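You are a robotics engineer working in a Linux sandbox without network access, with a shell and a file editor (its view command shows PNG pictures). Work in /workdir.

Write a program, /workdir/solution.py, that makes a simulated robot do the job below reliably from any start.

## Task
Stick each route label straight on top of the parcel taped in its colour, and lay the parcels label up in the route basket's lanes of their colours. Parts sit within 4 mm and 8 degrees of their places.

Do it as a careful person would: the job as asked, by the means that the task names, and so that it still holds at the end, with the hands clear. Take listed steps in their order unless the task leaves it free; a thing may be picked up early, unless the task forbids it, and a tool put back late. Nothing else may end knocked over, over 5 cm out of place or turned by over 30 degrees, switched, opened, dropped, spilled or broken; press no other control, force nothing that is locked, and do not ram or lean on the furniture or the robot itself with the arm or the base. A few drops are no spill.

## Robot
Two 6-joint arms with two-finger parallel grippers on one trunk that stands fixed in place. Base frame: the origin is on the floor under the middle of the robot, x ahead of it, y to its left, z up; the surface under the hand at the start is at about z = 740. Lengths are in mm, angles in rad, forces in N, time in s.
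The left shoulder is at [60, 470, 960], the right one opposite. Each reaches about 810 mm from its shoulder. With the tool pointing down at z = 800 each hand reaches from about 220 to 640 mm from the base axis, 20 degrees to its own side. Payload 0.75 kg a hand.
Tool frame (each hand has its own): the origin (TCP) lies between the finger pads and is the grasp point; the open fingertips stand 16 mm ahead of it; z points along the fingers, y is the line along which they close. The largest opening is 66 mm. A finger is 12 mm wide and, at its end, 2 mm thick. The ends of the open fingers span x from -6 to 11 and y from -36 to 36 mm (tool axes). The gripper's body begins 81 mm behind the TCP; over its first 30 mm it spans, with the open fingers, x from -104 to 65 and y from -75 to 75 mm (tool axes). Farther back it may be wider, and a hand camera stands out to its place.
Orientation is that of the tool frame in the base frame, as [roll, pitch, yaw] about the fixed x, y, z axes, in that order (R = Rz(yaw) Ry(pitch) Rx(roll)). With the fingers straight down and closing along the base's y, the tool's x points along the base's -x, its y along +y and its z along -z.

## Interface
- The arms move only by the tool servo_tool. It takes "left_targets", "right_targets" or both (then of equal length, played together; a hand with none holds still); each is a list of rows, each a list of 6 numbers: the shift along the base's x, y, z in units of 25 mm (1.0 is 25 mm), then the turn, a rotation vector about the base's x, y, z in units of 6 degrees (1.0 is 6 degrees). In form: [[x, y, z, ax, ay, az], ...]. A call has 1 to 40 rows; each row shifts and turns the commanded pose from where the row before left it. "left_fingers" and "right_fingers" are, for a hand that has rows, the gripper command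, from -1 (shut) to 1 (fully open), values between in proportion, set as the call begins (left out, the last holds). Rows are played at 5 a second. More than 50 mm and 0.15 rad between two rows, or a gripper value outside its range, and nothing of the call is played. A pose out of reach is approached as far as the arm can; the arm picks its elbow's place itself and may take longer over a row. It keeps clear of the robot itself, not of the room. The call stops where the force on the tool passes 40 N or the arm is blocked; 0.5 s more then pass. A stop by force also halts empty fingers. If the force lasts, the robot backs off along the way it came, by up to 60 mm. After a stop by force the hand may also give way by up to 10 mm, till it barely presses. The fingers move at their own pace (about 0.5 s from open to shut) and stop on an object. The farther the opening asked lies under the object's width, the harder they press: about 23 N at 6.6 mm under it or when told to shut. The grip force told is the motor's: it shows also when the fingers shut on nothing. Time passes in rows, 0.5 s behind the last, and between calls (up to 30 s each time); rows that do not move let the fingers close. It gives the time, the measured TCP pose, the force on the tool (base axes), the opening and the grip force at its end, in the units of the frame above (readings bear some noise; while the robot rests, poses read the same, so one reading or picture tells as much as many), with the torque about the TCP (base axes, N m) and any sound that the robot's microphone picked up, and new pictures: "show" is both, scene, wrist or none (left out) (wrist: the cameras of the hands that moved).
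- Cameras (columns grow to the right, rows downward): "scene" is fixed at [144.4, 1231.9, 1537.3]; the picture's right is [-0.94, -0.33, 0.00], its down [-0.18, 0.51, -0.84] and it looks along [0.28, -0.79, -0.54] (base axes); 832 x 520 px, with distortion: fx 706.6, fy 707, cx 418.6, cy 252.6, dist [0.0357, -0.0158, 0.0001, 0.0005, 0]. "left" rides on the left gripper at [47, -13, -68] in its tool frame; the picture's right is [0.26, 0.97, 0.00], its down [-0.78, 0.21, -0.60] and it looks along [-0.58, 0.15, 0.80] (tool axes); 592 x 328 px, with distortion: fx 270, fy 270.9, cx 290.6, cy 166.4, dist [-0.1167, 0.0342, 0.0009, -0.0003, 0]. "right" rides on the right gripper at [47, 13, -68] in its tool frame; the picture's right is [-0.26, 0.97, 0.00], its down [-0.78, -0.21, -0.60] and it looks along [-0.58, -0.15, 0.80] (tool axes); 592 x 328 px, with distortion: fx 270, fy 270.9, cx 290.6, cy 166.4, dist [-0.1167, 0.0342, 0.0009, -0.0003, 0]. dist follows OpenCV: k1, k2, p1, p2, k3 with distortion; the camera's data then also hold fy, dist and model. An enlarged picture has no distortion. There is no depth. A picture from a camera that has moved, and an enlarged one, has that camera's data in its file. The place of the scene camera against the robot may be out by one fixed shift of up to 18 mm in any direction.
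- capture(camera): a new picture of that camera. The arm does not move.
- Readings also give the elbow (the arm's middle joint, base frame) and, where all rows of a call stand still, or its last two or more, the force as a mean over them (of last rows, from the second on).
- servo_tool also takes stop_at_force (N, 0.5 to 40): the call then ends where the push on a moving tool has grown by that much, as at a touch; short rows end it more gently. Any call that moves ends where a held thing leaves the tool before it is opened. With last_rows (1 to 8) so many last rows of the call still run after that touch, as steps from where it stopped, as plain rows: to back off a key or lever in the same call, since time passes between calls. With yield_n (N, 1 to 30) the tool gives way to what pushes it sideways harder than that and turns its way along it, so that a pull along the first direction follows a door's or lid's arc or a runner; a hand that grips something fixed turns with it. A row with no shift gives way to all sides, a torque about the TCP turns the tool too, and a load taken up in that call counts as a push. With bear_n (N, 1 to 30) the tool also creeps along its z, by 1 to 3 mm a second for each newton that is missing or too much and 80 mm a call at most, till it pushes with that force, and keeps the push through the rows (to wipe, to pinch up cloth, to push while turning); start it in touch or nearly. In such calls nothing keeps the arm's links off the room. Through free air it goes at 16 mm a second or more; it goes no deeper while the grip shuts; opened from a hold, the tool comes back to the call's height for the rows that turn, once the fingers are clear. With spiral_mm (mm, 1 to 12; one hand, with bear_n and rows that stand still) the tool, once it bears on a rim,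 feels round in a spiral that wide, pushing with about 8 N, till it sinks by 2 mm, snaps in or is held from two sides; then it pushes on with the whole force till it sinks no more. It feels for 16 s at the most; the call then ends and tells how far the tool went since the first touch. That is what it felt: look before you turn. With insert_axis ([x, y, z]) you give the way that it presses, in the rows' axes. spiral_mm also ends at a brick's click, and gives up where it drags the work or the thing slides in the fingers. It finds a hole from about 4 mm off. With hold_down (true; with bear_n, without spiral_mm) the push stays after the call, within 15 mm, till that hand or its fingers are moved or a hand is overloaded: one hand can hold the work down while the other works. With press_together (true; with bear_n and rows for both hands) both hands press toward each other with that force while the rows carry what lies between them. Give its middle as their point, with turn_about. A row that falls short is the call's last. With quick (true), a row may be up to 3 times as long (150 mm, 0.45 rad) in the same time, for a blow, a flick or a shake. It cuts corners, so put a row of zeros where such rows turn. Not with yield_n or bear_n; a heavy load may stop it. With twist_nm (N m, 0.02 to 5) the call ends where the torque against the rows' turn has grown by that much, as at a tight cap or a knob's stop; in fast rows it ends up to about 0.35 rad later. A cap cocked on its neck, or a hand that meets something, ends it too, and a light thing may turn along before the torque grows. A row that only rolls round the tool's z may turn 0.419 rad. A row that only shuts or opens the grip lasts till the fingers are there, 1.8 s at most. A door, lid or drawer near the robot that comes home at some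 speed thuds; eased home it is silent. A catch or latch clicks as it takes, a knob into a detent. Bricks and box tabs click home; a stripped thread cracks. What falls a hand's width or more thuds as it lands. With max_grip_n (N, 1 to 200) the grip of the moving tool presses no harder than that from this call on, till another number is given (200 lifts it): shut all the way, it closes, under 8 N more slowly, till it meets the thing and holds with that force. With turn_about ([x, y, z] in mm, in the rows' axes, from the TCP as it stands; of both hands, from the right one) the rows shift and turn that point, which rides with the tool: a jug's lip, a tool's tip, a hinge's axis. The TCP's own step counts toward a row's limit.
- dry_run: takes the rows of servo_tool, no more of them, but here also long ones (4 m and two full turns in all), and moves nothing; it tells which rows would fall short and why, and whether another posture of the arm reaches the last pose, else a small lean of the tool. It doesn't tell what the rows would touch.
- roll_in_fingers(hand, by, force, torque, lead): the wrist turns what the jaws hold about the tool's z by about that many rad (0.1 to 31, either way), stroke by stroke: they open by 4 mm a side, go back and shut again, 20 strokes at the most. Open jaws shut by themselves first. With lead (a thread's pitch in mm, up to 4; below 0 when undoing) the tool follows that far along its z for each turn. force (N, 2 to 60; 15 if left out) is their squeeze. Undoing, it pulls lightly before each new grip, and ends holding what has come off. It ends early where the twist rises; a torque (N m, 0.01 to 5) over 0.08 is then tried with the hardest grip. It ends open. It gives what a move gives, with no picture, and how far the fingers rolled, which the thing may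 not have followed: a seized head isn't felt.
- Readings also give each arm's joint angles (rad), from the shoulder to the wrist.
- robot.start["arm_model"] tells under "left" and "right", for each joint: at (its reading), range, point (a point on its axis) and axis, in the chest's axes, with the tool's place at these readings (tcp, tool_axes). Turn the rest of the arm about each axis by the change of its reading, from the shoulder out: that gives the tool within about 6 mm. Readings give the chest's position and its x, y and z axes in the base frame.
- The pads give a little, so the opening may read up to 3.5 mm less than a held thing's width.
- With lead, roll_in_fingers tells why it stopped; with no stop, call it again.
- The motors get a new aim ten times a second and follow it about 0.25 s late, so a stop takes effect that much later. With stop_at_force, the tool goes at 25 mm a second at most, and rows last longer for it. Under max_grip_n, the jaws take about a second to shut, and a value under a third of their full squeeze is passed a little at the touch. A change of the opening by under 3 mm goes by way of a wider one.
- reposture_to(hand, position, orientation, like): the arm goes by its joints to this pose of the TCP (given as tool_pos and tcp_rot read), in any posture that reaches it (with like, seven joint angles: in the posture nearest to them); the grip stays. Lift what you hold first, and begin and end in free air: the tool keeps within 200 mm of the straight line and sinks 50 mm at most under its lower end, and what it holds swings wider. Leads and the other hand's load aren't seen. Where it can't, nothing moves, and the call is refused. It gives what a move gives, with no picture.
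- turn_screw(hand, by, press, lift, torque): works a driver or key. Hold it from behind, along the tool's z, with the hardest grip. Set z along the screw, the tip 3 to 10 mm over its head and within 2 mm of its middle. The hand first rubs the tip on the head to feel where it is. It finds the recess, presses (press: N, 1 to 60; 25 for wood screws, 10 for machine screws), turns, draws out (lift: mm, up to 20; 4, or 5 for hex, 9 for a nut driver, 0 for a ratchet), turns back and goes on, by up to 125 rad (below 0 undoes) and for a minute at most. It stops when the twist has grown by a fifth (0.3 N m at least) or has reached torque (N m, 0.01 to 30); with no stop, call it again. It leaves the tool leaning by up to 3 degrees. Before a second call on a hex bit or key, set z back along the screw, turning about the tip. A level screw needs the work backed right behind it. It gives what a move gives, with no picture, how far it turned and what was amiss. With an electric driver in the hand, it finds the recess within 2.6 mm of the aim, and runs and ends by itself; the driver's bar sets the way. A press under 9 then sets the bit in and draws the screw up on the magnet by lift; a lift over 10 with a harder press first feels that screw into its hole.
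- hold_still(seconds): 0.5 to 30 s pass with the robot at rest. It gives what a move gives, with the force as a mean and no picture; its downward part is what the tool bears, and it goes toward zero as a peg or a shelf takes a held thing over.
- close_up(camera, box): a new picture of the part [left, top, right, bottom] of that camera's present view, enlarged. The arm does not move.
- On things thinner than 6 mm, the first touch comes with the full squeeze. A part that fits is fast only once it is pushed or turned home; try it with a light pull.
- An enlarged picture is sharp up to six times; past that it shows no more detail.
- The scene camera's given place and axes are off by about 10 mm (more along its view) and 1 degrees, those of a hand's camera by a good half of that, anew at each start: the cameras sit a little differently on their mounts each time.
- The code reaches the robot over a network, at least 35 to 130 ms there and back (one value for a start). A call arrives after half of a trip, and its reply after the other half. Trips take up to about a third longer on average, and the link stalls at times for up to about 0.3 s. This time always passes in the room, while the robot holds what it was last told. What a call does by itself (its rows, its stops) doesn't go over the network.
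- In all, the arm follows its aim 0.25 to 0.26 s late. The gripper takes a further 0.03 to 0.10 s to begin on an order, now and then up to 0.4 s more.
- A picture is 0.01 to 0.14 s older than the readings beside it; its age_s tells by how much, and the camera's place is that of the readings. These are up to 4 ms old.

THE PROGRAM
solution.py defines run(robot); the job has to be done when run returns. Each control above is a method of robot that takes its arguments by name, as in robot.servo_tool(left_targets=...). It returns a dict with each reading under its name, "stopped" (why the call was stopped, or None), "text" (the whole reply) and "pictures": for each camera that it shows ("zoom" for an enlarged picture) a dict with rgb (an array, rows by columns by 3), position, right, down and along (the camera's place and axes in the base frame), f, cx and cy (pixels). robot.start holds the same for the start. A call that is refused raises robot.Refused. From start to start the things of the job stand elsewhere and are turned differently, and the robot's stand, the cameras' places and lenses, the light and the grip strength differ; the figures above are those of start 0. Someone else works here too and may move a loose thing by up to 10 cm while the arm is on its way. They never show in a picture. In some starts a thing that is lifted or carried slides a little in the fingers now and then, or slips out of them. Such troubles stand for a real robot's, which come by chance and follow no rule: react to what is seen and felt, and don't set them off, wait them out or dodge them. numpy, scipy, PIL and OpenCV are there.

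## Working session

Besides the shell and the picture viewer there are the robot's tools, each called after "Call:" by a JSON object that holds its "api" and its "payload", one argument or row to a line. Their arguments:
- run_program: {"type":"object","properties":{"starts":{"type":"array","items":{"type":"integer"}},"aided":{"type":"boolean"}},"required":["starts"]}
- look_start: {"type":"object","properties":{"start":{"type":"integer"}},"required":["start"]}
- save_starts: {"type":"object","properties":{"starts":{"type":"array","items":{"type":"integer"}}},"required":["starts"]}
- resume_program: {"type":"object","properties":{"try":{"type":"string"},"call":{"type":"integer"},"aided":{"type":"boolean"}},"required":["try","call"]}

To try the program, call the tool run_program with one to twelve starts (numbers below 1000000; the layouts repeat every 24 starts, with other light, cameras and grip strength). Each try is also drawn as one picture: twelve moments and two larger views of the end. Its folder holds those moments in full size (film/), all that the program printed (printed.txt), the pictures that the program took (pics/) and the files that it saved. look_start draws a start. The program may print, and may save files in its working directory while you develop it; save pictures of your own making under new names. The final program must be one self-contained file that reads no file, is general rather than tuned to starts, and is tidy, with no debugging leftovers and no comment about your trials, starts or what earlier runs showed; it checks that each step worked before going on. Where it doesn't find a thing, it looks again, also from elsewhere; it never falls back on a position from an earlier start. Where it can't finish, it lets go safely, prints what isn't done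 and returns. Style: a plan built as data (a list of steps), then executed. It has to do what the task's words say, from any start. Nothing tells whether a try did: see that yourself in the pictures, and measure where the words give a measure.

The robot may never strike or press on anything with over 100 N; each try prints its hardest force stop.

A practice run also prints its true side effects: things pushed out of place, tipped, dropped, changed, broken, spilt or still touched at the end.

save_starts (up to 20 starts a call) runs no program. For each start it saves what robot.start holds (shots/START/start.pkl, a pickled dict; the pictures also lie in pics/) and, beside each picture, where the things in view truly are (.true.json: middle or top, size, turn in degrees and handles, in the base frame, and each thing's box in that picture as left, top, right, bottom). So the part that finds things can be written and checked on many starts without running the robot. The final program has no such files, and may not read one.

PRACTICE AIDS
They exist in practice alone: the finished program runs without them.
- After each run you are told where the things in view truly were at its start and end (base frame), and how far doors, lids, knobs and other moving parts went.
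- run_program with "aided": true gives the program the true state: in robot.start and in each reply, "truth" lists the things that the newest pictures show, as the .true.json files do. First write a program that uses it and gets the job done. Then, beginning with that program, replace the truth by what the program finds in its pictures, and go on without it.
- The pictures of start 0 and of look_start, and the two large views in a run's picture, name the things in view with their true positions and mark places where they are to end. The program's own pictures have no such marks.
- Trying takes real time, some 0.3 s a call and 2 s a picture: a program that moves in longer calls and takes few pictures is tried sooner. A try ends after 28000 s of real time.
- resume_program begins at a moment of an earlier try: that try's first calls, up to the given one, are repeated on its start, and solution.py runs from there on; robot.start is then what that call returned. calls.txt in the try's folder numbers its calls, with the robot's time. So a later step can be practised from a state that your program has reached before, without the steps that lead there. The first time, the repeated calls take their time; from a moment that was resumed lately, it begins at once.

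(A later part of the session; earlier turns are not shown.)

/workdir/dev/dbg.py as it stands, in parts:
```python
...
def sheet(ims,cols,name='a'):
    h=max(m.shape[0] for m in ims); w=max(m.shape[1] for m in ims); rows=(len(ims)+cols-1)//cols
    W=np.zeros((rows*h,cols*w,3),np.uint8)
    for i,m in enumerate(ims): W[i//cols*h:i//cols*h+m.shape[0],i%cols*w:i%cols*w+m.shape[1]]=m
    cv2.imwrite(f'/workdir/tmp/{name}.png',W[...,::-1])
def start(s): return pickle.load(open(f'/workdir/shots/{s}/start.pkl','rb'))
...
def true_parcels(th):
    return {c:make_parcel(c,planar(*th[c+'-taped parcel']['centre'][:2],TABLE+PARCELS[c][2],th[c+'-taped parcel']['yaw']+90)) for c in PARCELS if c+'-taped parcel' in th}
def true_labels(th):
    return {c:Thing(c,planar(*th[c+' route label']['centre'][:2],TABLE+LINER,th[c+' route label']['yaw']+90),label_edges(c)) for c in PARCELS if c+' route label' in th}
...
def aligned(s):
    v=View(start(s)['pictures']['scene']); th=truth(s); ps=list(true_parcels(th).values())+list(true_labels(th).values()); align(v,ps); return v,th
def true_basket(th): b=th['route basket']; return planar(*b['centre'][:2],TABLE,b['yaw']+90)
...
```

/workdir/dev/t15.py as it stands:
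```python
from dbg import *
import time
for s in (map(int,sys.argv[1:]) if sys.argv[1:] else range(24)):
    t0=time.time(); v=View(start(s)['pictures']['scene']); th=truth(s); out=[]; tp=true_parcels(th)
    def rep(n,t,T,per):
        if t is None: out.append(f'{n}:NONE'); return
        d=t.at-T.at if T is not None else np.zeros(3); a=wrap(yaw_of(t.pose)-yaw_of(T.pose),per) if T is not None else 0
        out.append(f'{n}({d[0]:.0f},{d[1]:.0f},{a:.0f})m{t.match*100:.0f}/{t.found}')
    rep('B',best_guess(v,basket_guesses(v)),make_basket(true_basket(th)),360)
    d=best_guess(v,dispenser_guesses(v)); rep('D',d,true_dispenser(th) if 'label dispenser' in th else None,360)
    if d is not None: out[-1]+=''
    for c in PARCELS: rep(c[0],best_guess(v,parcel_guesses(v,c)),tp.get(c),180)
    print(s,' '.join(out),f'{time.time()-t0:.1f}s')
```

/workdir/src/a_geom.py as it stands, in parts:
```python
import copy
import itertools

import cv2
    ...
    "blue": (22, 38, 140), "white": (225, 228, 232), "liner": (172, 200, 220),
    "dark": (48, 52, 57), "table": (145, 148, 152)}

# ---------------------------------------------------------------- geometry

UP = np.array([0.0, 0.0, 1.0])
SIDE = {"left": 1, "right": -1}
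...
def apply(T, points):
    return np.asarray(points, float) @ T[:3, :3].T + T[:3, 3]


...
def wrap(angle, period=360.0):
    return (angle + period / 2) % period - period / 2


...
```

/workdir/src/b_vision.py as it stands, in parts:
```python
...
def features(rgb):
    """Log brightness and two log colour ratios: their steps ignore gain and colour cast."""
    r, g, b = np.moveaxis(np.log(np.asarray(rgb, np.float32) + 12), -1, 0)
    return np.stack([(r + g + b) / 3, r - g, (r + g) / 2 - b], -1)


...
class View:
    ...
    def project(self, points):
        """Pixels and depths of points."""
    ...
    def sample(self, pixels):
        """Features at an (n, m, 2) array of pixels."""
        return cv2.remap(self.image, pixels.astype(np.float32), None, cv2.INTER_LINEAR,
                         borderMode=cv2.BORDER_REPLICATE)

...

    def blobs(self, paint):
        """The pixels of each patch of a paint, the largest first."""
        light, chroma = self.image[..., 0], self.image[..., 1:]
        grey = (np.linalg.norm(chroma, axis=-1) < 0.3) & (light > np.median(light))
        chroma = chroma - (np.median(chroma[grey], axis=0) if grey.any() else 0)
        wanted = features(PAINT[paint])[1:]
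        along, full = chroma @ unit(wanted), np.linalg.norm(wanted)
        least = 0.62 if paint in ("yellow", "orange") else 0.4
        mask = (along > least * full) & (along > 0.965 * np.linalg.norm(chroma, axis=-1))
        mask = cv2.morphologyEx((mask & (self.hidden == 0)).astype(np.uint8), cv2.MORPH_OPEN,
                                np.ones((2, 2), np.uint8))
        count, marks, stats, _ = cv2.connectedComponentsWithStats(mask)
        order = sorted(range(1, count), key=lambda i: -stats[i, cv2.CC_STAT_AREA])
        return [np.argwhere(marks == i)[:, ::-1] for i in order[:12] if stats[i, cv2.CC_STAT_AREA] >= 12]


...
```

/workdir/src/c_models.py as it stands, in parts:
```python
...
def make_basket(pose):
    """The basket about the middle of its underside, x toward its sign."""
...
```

```bash
cd /workdir/dev; python3 - <<'E'
from dbg import *
sheet([start(s)['pictures']['scene']['rgb'][60:480,100:740] for s in (2,3,6,10,16,17,19,20,22)],3)
for s in range(24):
    v,th=aligned(s); tp=true_parcels(th); tl=true_labels(th)
    light, chroma = v.image[..., 0], v.image[..., 1:]
    grey = (np.linalg.norm(chroma, axis=-1) < 0.3) & (light > np.median(light)); cast=np.median(chroma[grey],axis=0)
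    def col(P): return np.median(v.sample(v.project(P)[0][None])[0],axis=0)-np.r_[0,cast]
    f=lambda a:'%.1f,%.2f,%.2f'%tuple(a)
    if s%2==0: print(s,f(np.r_[np.median(light[grey]),cast]),'|',' '.join(c[0]+f(col(apply(t.pose,[[x,0,0] for x in range(-40,41,10)]))) for c,t in tp.items()),'card',f(col(apply(tp['red'].pose,[[x,y,0] for x in range(-40,41,10) for y in (-20,20)]))),'|',' '.join(c[0]+f(col(apply(t.pose,[[28,y,0] for y in (-8,0,8)]))) for c,t in tl.items() if c in 'yellow orange red'))
print({k:np.round(features(p),2).tolist() for k,p in PAINT.items()})
E
```

```text
0 5.1,-0.08,-0.08 | r4.5,1.14,0.68 y4.9,0.24,1.64 g4.4,-0.67,0.15 p4.8,0.48,-0.55 o4.7,0.67,1.52 card 4.7,0.25,0.44 | r4.5,0.93,0.53 y5.0,0.21,1.04 o4.8,0.60,0.98
2 4.8,-0.12,-0.08 | r5.0,0.46,0.27 y5.0,0.24,0.70 g4.2,0.09,0.05 p4.6,0.46,-0.47 o5.1,0.43,0.47 card 4.5,0.25,0.41 | r4.3,1.04,0.60 y4.6,0.27,1.34 o4.6,0.69,1.13
4 4.9,-0.09,-0.08 | r4.2,1.16,0.69 y4.7,0.25,1.57 g4.2,-0.82,0.12 p4.7,0.44,-0.50 o4.6,0.67,1.34 card 4.4,0.22,0.46 | r4.3,1.05,0.58 y4.8,0.24,1.26 o4.7,0.64,1.08
6 5.0,-0.10,-0.14 | r4.8,0.79,0.46 y3.9,-0.01,0.01 g4.6,-0.54,0.14 p4.9,0.34,-0.40 o4.9,0.59,0.94 card 4.7,0.21,0.46 | r4.5,1.05,0.60 y4.9,0.23,1.32 o4.7,0.65,1.19
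8 5.1,-0.07,-0.06 | r4.6,1.14,0.65 y4.6,0.25,1.29 g4.6,-0.84,0.11 p4.7,0.45,-0.52 o4.7,0.66,1.38 card 4.7,0.23,0.47 | r4.6,1.01,0.58 y5.1,0.21,1.11 o4.9,0.60,1.05
10 5.1,-0.05,-0.04 | r4.3,1.17,0.70 y4.8,0.23,1.60 g4.4,-0.93,0.12 p4.7,0.48,-0.53 o4.6,0.65,1.47 card 4.4,0.16,0.27 | r4.4,1.03,0.62 y4.8,0.22,1.38 o4.6,0.63,1.21
12 4.9,-0.07,-0.04 | r4.3,1.20,0.71 y4.8,0.25,1.50 g4.3,-0.85,0.11 p4.6,0.49,-0.55 o4.6,0.68,1.53 card 4.6,0.22,0.46 | r4.3,1.04,0.60 y4.8,0.23,1.22 o4.6,0.64,1.15
14 5.0,-0.11,-0.12 | r4.5,0.92,0.56 y4.9,0.22,1.04 g4.5,-0.49,0.14 p4.7,0.35,-0.42 o4.7,0.60,1.00 card 4.5,0.20,0.45 | r4.5,1.01,0.58 y4.9,0.24,1.30 o4.7,0.63,1.10
16 5.1,-0.07,-0.07 | r4.3,1.08,0.61 y4.7,0.25,1.41 g4.6,-0.77,0.11 p4.9,0.44,-0.50 o4.8,0.65,1.25 card 4.5,0.20,0.44 | r4.7,0.97,0.54 y5.1,0.21,1.02 o4.9,0.60,1.02
18 4.8,-0.09,-0.08 | r4.2,1.18,0.70 y4.7,0.25,1.47 g4.1,-0.80,0.14 p4.6,0.46,-0.50 o4.4,0.69,1.50 card 4.4,0.23,0.47 | r4.3,1.01,0.59 y4.7,0.23,1.17 o4.6,0.65,1.05
20 5.0,-0.04,-0.06 | r4.4,0.99,0.56 y5.1,0.18,0.67 g4.3,-0.81,0.09 p4.8,0.32,-0.44 o5.0,0.50,0.66 card 4.5,0.19,0.43 | r4.0,0.17,0.08 y4.7,0.21,1.25 o4.4,0.61,1.02
22 5.0,-0.06,-0.05 | r4.7,0.64,0.37 y4.3,0.04,0.03 g4.6,-0.50,0.14 p3.8,0.05,0.02 o4.2,0.03,0.03 card 4.5,0.18,0.36 | r4.4,0.95,0.55 y4.8,0.22,1.29 o4.6,0.62,1.08
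{'red': [4.460000038146973, 1.340000033378601, 0.7599999904632568], 'yellow': [4.880000114440918, 0.1599999964237213, 1.5399999618530273], 'green': [4.429999828338623, -1.0399999618530273, 0.12999999523162842], 'purple': [4.739999771118164, 0.6399999856948853, -0.6499999761581421], 'orange': [4.739999771118164, 0.6200000047683716, 1.3300000429153442], 'card': [4.739999771118164, 0.23999999463558197, 0.5799999833106995], 'blue': [4.150000095367432, -0.38999998569488525, -1.2999999523162842], 'white': [5.480000019073486, -0.009999999776482582, -0.019999999552965164], 'liner': [5.340000152587891, -0.14000000059604645, -0.1599999964237213], 'dark': [4.159999847412109, -0.05999999865889549, -0.10999999940395355], 'table': [5.079999923706055, -0.019999999552965164, -0.029999999329447746]}
```

View /workdir/tmp/a.png

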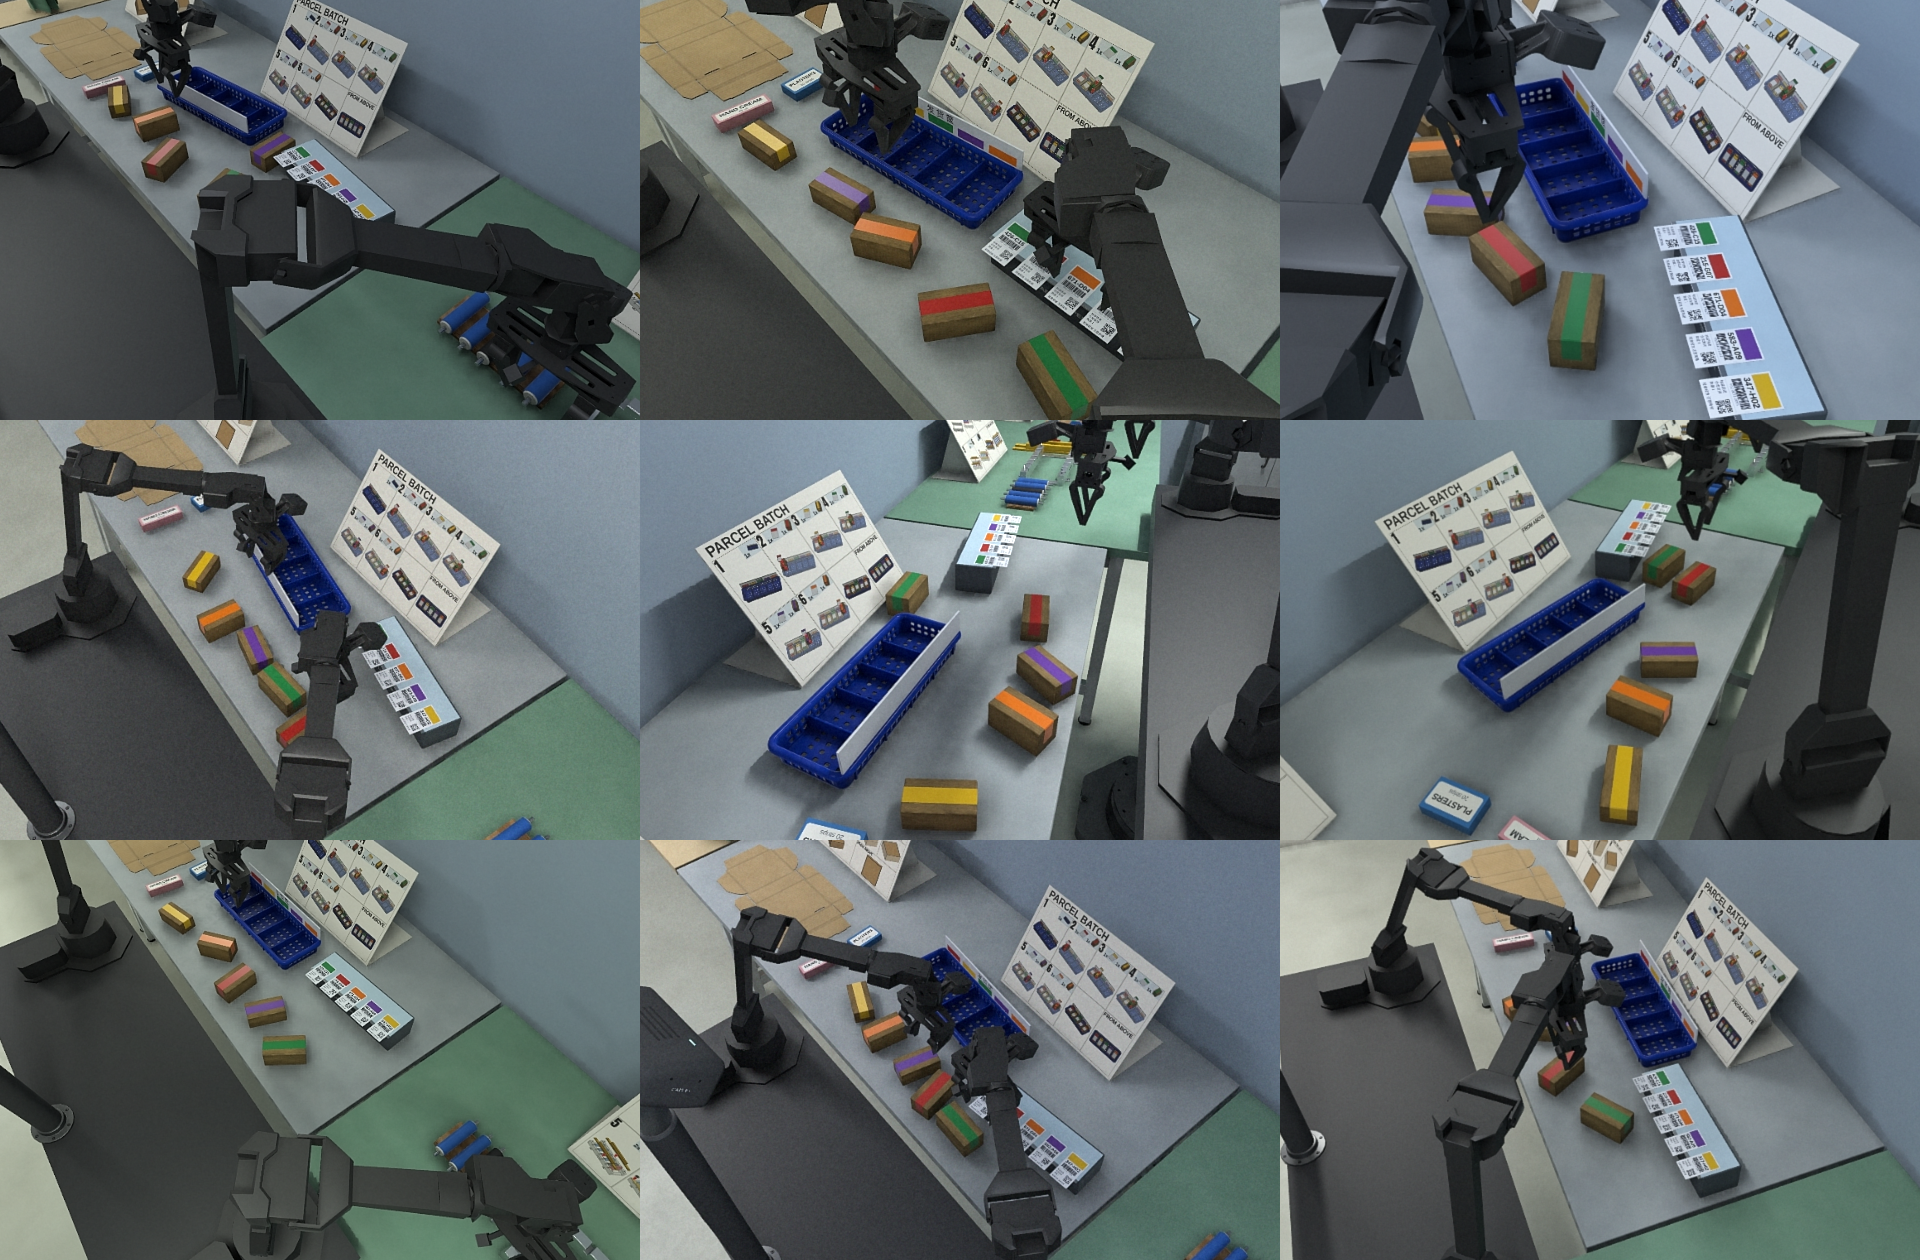

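```bash
cd /workdir/dev; cat > t16.py <<'E'
from dbg import *
def hsv(v):
    lin=(cv2.GaussianBlur(v.rgb.astype(np.float32),(0,0),.7)/255)**2.2
    light, chroma = v.image[..., 0], v.image[..., 1:]
    grey = (np.linalg.norm(chroma, axis=-1) < 0.25) & (light > np.median(light))
    white=np.median(lin[grey],axis=0); h=cv2.cvtColor(lin/white,cv2.COLOR_RGB2HSV); return h,white
R={}
for s in range(24):
    v,th=aligned(s); tp=true_parcels(th); tl=true_labels(th); h,white=hsv(v); B=make_basket(true_basket(th))
    def col(P):
        u=np.round(v.project(P)[0]).astype(int); u=np.clip(u,0,v.size-1); a=h[u[:,1],u[:,0]].copy(); a[:,0]=(a[:,0]+60)%360-60; return np.median(a,axis=0)
    for c,t in tp.items():
        fit(copy.copy(v),[t]); 
        if t.match>.85:
            R.setdefault('tape '+c,[]).append(col(apply(t.pose,[[x,0,0] for x in range(-40,41,10)])))
            R.setdefault('card',[]).append(col(apply(t.pose,[[x,y,0] for x in range(-40,41,10) for y in (-20,20)])))
    for c,t in tl.items():
        fit(copy.copy(v),[t])
        if t.match>.85: R.setdefault('band '+c,[]).append(col(apply(t.pose,[[28,y,0] for y in (-8,0,8)])))
    R.setdefault('blue',[]).append(col(apply(B.pose,[[x,y,2] for x in (-23,0,23) for y in (-150,-74,0,74,150)])))
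np.set_printoptions(precision=2)
for k,a in sorted(R.items()):
    a=np.array(a); print(k,len(a),'H',np.percentile(a[:,0],[0,10,50,90,100]),'S',np.percentile(a[:,1],[0,10,50,100]),'S*V',np.percentile(a[:,1]*a[:,2],[0,10,50,90,100]))
E
python3 t16.py
```

```text
band green 19 H [125.96 126.17 128.43 130.91 131.67] S [0.77 0.79 0.81 0.86] S*V [0.36 0.48 0.55 0.62 0.7 ]
band orange 22 H [10.39 10.86 11.82 12.49 12.93] S [0.95 0.96 0.97 0.98] S*V [0.97 1.56 2.45 3.03 3.41]
band purple 20 H [256.6  260.99 267.15 270.03 270.85] S [0.76 0.77 0.8  0.85] S*V [0.51 0.6  0.74 0.93 1.06]
band red 20 H [0.25 0.77 1.23 1.41 1.43] S [0.91 0.92 0.94 0.95] S*V [0.95 1.04 1.35 1.6  1.89]
band yellow 17 H [31.3  31.69 33.48 36.1  37.58] S [0.95 0.96 0.96 0.98] S*V [1.3  1.85 2.43 2.8  2.85]
blue 24 H [ 18.01 234.48 235.14 235.51 235.7 ] S [0.16 0.66 0.97 0.98] S*V [0.05 0.17 0.41 0.5  0.52]
card 87 H [ 1.67 17.98 26.14 64.52 98.82] S [0.03 0.52 0.75 0.91] S*V [0.03 0.32 0.61 0.84 1.12]
tape green 20 H [ 42.26  78.49 120.88 129.3  133.66] S [0.61 0.69 0.76 0.9 ] S*V [0.34 0.36 0.48 0.68 0.75]
tape orange 16 H [10.25 10.42 11.51 19.07 30.37] S [0.11 0.91 0.99 0.99] S*V [0.11 0.85 2.82 3.44 3.5 ]
tape purple 17 H [258.79 261.66 268.15 270.36 281.91] S [0.47 0.77 0.83 0.87] S*V [0.68 0.73 0.85 0.97 1.04]
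tape red 18 H [ 0.9   0.94  4.76 17.84 27.14] S [0.7  0.83 0.91 0.97] S*V [0.38 0.69 1.23 1.65 1.94]
tape yellow 16 H [29.51 30.15 31.57 33.8  34.14] S [0.96 0.98 0.99 0.99] S*V [1.24 1.97 2.64 3.35 3.45]
```

```bash
cd /workdir/dev; sed -i 's/fit(copy.copy(v),\[t\]); $/t.doubt[:]=0; fit(copy.copy(v),[t]); /; s/        fit(copy.copy(v),\[t\])$/        t.doubt[:]=0; fit(copy.copy(v),[t])/' t16.py; python3 t16.py
```

```text
band green 20 H [125.35 125.91 127.48 130.99 131.45] S [0.78 0.8  0.82 0.86] S*V [0.35 0.49 0.57 0.62 0.68]
band orange 23 H [10.51 10.6  11.48 12.26 12.68] S [0.96 0.97 0.98 0.98] S*V [1.02 1.59 2.52 3.14 3.42]
band purple 21 H [257.12 261.15 267.47 270.64 271.84] S [0.75 0.78 0.8  0.85] S*V [0.52 0.64 0.75 0.93 1.04]
band red 20 H [0.69 0.81 1.16 1.29 1.42] S [0.93 0.93 0.94 0.95] S*V [1.01 1.08 1.4  1.69 1.98]
band yellow 19 H [30.89 31.17 33.38 35.46 36.21] S [0.93 0.96 0.97 0.98] S*V [1.31 1.99 2.54 2.83 3.35]
blue 24 H [ 18.01 234.48 235.14 235.51 235.7 ] S [0.16 0.66 0.97 0.98] S*V [0.05 0.17 0.41 0.5  0.52]
card 85 H [24.23 25.29 26.71 30.5  41.91] S [0.66 0.74 0.8  0.85] S*V [0.29 0.44 0.62 0.81 0.93]
tape green 20 H [126.6  127.69 128.79 131.02 133.62] S [0.72 0.82 0.89 0.91] S*V [0.4  0.49 0.57 0.75 0.78]
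tape orange 14 H [10.09 10.42 11.14 11.62 11.96] S [0.98 0.99 0.99 0.99] S*V [2.4  2.51 3.09 3.43 3.45]
tape purple 17 H [258.86 261.36 268.17 270.37 279.81] S [0.49 0.77 0.84 0.87] S*V [0.68 0.73 0.84 0.99 1.07]
tape red 18 H [0.68 0.79 0.98 1.15 1.17] S [0.87 0.94 0.96 0.98] S*V [1.03 1.12 1.6  1.9  2.05]
tape yellow 16 H [29.57 30.49 31.64 33.8  34.36] S [0.98 0.98 0.99 0.99] S*V [1.22 1.97 2.66 3.34 3.47]
```

```bash
cd /workdir/src && python3 - <<'E'
s=open('a_geom.py').read()
s=s.replace('''"table": (145, 148, 152)}
''','''"table": (145, 148, 152)}
HUES = {  # hue and its tolerance (degrees), least colourfulness against the bench's grey
    "red": (0, 6, 0.5), "orange": (12, 6, 0.7), "yellow": (33, 10, 1.1), "green": (128, 14, 0.22),
    "purple": (268, 20, 0.3), "blue": (235, 10, 0.1)}
''')
open('a_geom.py','w').write(s)
s=open('b_vision.py').read()
old=s[s.index("    def blobs(self"):s.index("        count, marks, stats")]
new='''    @functools.cached_property
    def tints(self):
        """Hue, saturation and value in linear light, balanced on the grey parts of the picture.
        Glare on the tape adds white, which changes neither hue nor saturation times value."""
        linear = (cv2.GaussianBlur(self.rgb.astype(np.float32), (0, 0), 0.7) / 255) ** 2.2
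        light = self.image[..., 0]
        grey = (np.linalg.norm(self.image[..., 1:], axis=-1) < 0.3) & (light > np.median(light))
        white = np.median(linear[grey], axis=0) if grey.any() else np.float32(0.25)
        return cv2.cvtColor(linear / white, cv2.COLOR_RGB2HSV)

    def painted(self, paint):
        """Which pixels have a paint. Yellow has the hue of card, but is purer or stronger."""
        (hue, tolerance, least), (h, s, v) = HUES[paint], np.moveaxis(self.tints, -1, 0)
        strong = (s * v > least) | ((s > 0.93) & (s * v > least / 2))
        return (np.abs(wrap(h - hue)) < tolerance) & strong & (s > 0.25) & (self.hidden == 0)

    def blobs(self, paint):
        """The pixels of each patch of a paint, the largest first."""
        mask = cv2.morphologyEx(self.painted(paint).astype(np.uint8), cv2.MORPH_OPEN, np.ones((2, 2)))
'''
s=s.replace(old,new).replace("for i in order[:12] if stats[i, cv2.CC_STAT_AREA] >= 12]","for i in order[:12] if stats[i, cv2.CC_STAT_AREA] >= 8]")
open('b_vision.py','w').write(s)
s=open('a_geom.py').read().replace("import copy\n","import copy\nimport functools\n"); open('a_geom.py','w').write(s)
E
cd ../dev; python3 t15.py
```

```text
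0 B(15,-0,0)m89/336 D:NONE r(18,-27,1)m100/110 y(17,-14,0)m100/113 g(20,-21,-0)m93/121 p(14,-17,1)m85/99 o(18,-16,0)m94/98 2.6s
1 B(22,-6,-2)m54/239 D:NONE r(22,6,-2)m93/97 y(30,-12,-2)m72/81 g:NONE p(25,-4,-1)m94/110 o(26,-7,-2)m75/90 1.7s
2 B(8,28,1)m77/100 D:NONE r(-0,33,1)m67/80 y:NONE g:NONE p(8,25,1)m68/80 o(-52,-132,31)m62/74 1.9s
3 B(-7,12,1)m70/251 D:NONE r(6,10,1)m100/110 y(-7,15,1)m65/73 g(9,8,1)m92/120 p(-5,11,1)m94/110 o(2,10,1)m72/86 1.6s
4 B(0,7,0)m100/332 D:NONE r(7,-15,1)m100/110 y(-2,4,0)m100/91 g(9,-17,0)m94/105 p(4,-2,1)m93/101 o(4,-2,-0)m98/108 2.0s
5 B(-1,-6,0)m99/335 D(-0,-5,0)m97/278 r(8,-21,-0)m82/90 y(4,-10,0)m100/113 g(4,-18,-0)m100/130 p(5,-7,0)m100/117 o(6,-14,-1)m79/95 2.6s
6 B(-8,4,1)m76/282 D(3,4,1)m94/269 r(-4,11,1)m98/117 y:NONE g(14,8,1)m100/130 p(-2,-4,0)m56/66 o:NONE 1.9s
7 B(-8,8,-0)m98/548 D(-2,11,-1)m89/275 r(2,6,-1)m100/110 y(5,11,-0)m100/91 g(-1,2,-0)m100/130 p(3,13,-0)m94/103 o(1,3,-0)m100/110 2.4s
8 B(-17,-8,-0)m98/389 D:NONE r(-11,-15,-0)m97/107 y(-17,-7,-1)m100/113 g(-10,-15,-0)m100/130 p(-15,-0,0)m90/105 o(-14,-10,0)m86/103 2.1s
9 B(14,17,2)m98/449 D(35,13,2)m90/277 r(30,-3,2)m100/120 y(5,3,2)m99/112 g(25,-4,2)m100/130 p(20,5,2)m96/112 o(17,3,2)m97/107 2.2s
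10 B(-24,15,1)m68/191 D:NONE r:NONE y(-12,50,2)m100/113 g(-7,30,1)m95/123 p(-18,35,1)m91/107 o(-11,42,1)m100/110 1.7s
11 B(5,4,-0)m88/191 D:NONE r(18,-20,-1)m92/110 y(19,-8,-1)m100/105 g(13,-13,-1)m96/125 p(10,2,-0)m85/99 o(16,-12,-0)m88/97 1.9s
12 B(-0,13,0)m93/296 D(8,7,0)m88/270 r(1,-6,1)m91/109 y(-5,7,1)m100/100 g(4,-9,2)m91/107 p(0,4,2)m85/93 o(-1,6,1)m100/104 1.8s
13 B(-25,16,-1)m92/391 D:NONE r(-32,8,-1)m100/120 y(-29,15,-0)m100/100 g(-35,15,1)m77/100 p(-33,15,1)m70/76 o(-31,17,1)m80/83 2.3s
14 B(-3,-0,0)m88/207 D(-1,-2,0)m94/255 r(-2,10,1)m95/114 y(-8,5,-1)m70/74 g(-6,15,-1)m70/83 p(-9,8,-2)m78/91 o(-3,35,0)m92/111 1.7s
15 B(-1,-20,-1)m94/327 D:NONE r(9,-33,-2)m100/120 y(18,-22,-1)m100/113 g(1,-43,-1)m100/130 p(5,-22,-1)m100/117 o(11,-31,-1)m100/120 2.1s
16 B:NONE D(-2,-1,-0)m98/276 r(-2,-11,-1)m100/93 y(1,-6,-0)m100/100 g(3,-12,-0)m96/125 p(1,-9,0)m99/116 o(-0,-6,1)m93/112 2.1s
17 B(-12,-22,-1)m98/164 D(-17,-22,-1)m90/264 r(-13,-42,-0)m100/120 y(-6,-26,-1)m100/113 g(-10,-44,-1)m100/130 p(-10,-31,-0)m90/98 o(-7,-31,-1)m96/110 2.2s
18 B(-19,-11,-0)m97/453 D:NONE r(-14,-25,-0)m98/118 y(-20,-12,-0)m100/113 g(-13,-24,0)m95/123 p(-13,-14,-1)m90/98 o(-16,-14,-0)m100/120 2.5s
19 B(19,9,0)m56/207 D(0,0,0)m89/276 r(22,20,0)m69/83 y(21,34,-2)m65/73 g(21,14,-0)m94/111 p(19,9,-0)m100/104 o(25,28,0)m59/71 1.9s
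20 B(13,-15,-1)m58/234 D:NONE r(12,-23,0)m80/96 y(9,-19,-1)m58/66 g(10,-9,-1)m97/126 p(8,-26,0)m83/90 o(11,-23,0)m61/67 1.6s
21 B(-26,-27,-1)m97/367 D:NONE r(-30,-35,0)m93/102 y(-23,-29,-1)m100/113 g(-29,-35,-1)m100/130 p(-27,-23,0)m66/69 o(-24,-28,-1)m85/94 2.8s
22 B(31,4,-1)m69/250 D(22,-6,-0)m89/272 r(31,7,0)m84/101 y:NONE g(28,20,-1)m92/120 p(321,-107,-66)m50/59 o:NONE 1.9s
23 B(14,-6,-0)m95/456 D(22,-3,-1)m88/271 r(30,-17,-2)m96/115 y(32,-6,-1)m96/109 g(25,-14,-0)m100/130 p(27,-10,-0)m100/117 o(34,-9,-1)m95/114 2.1s
```

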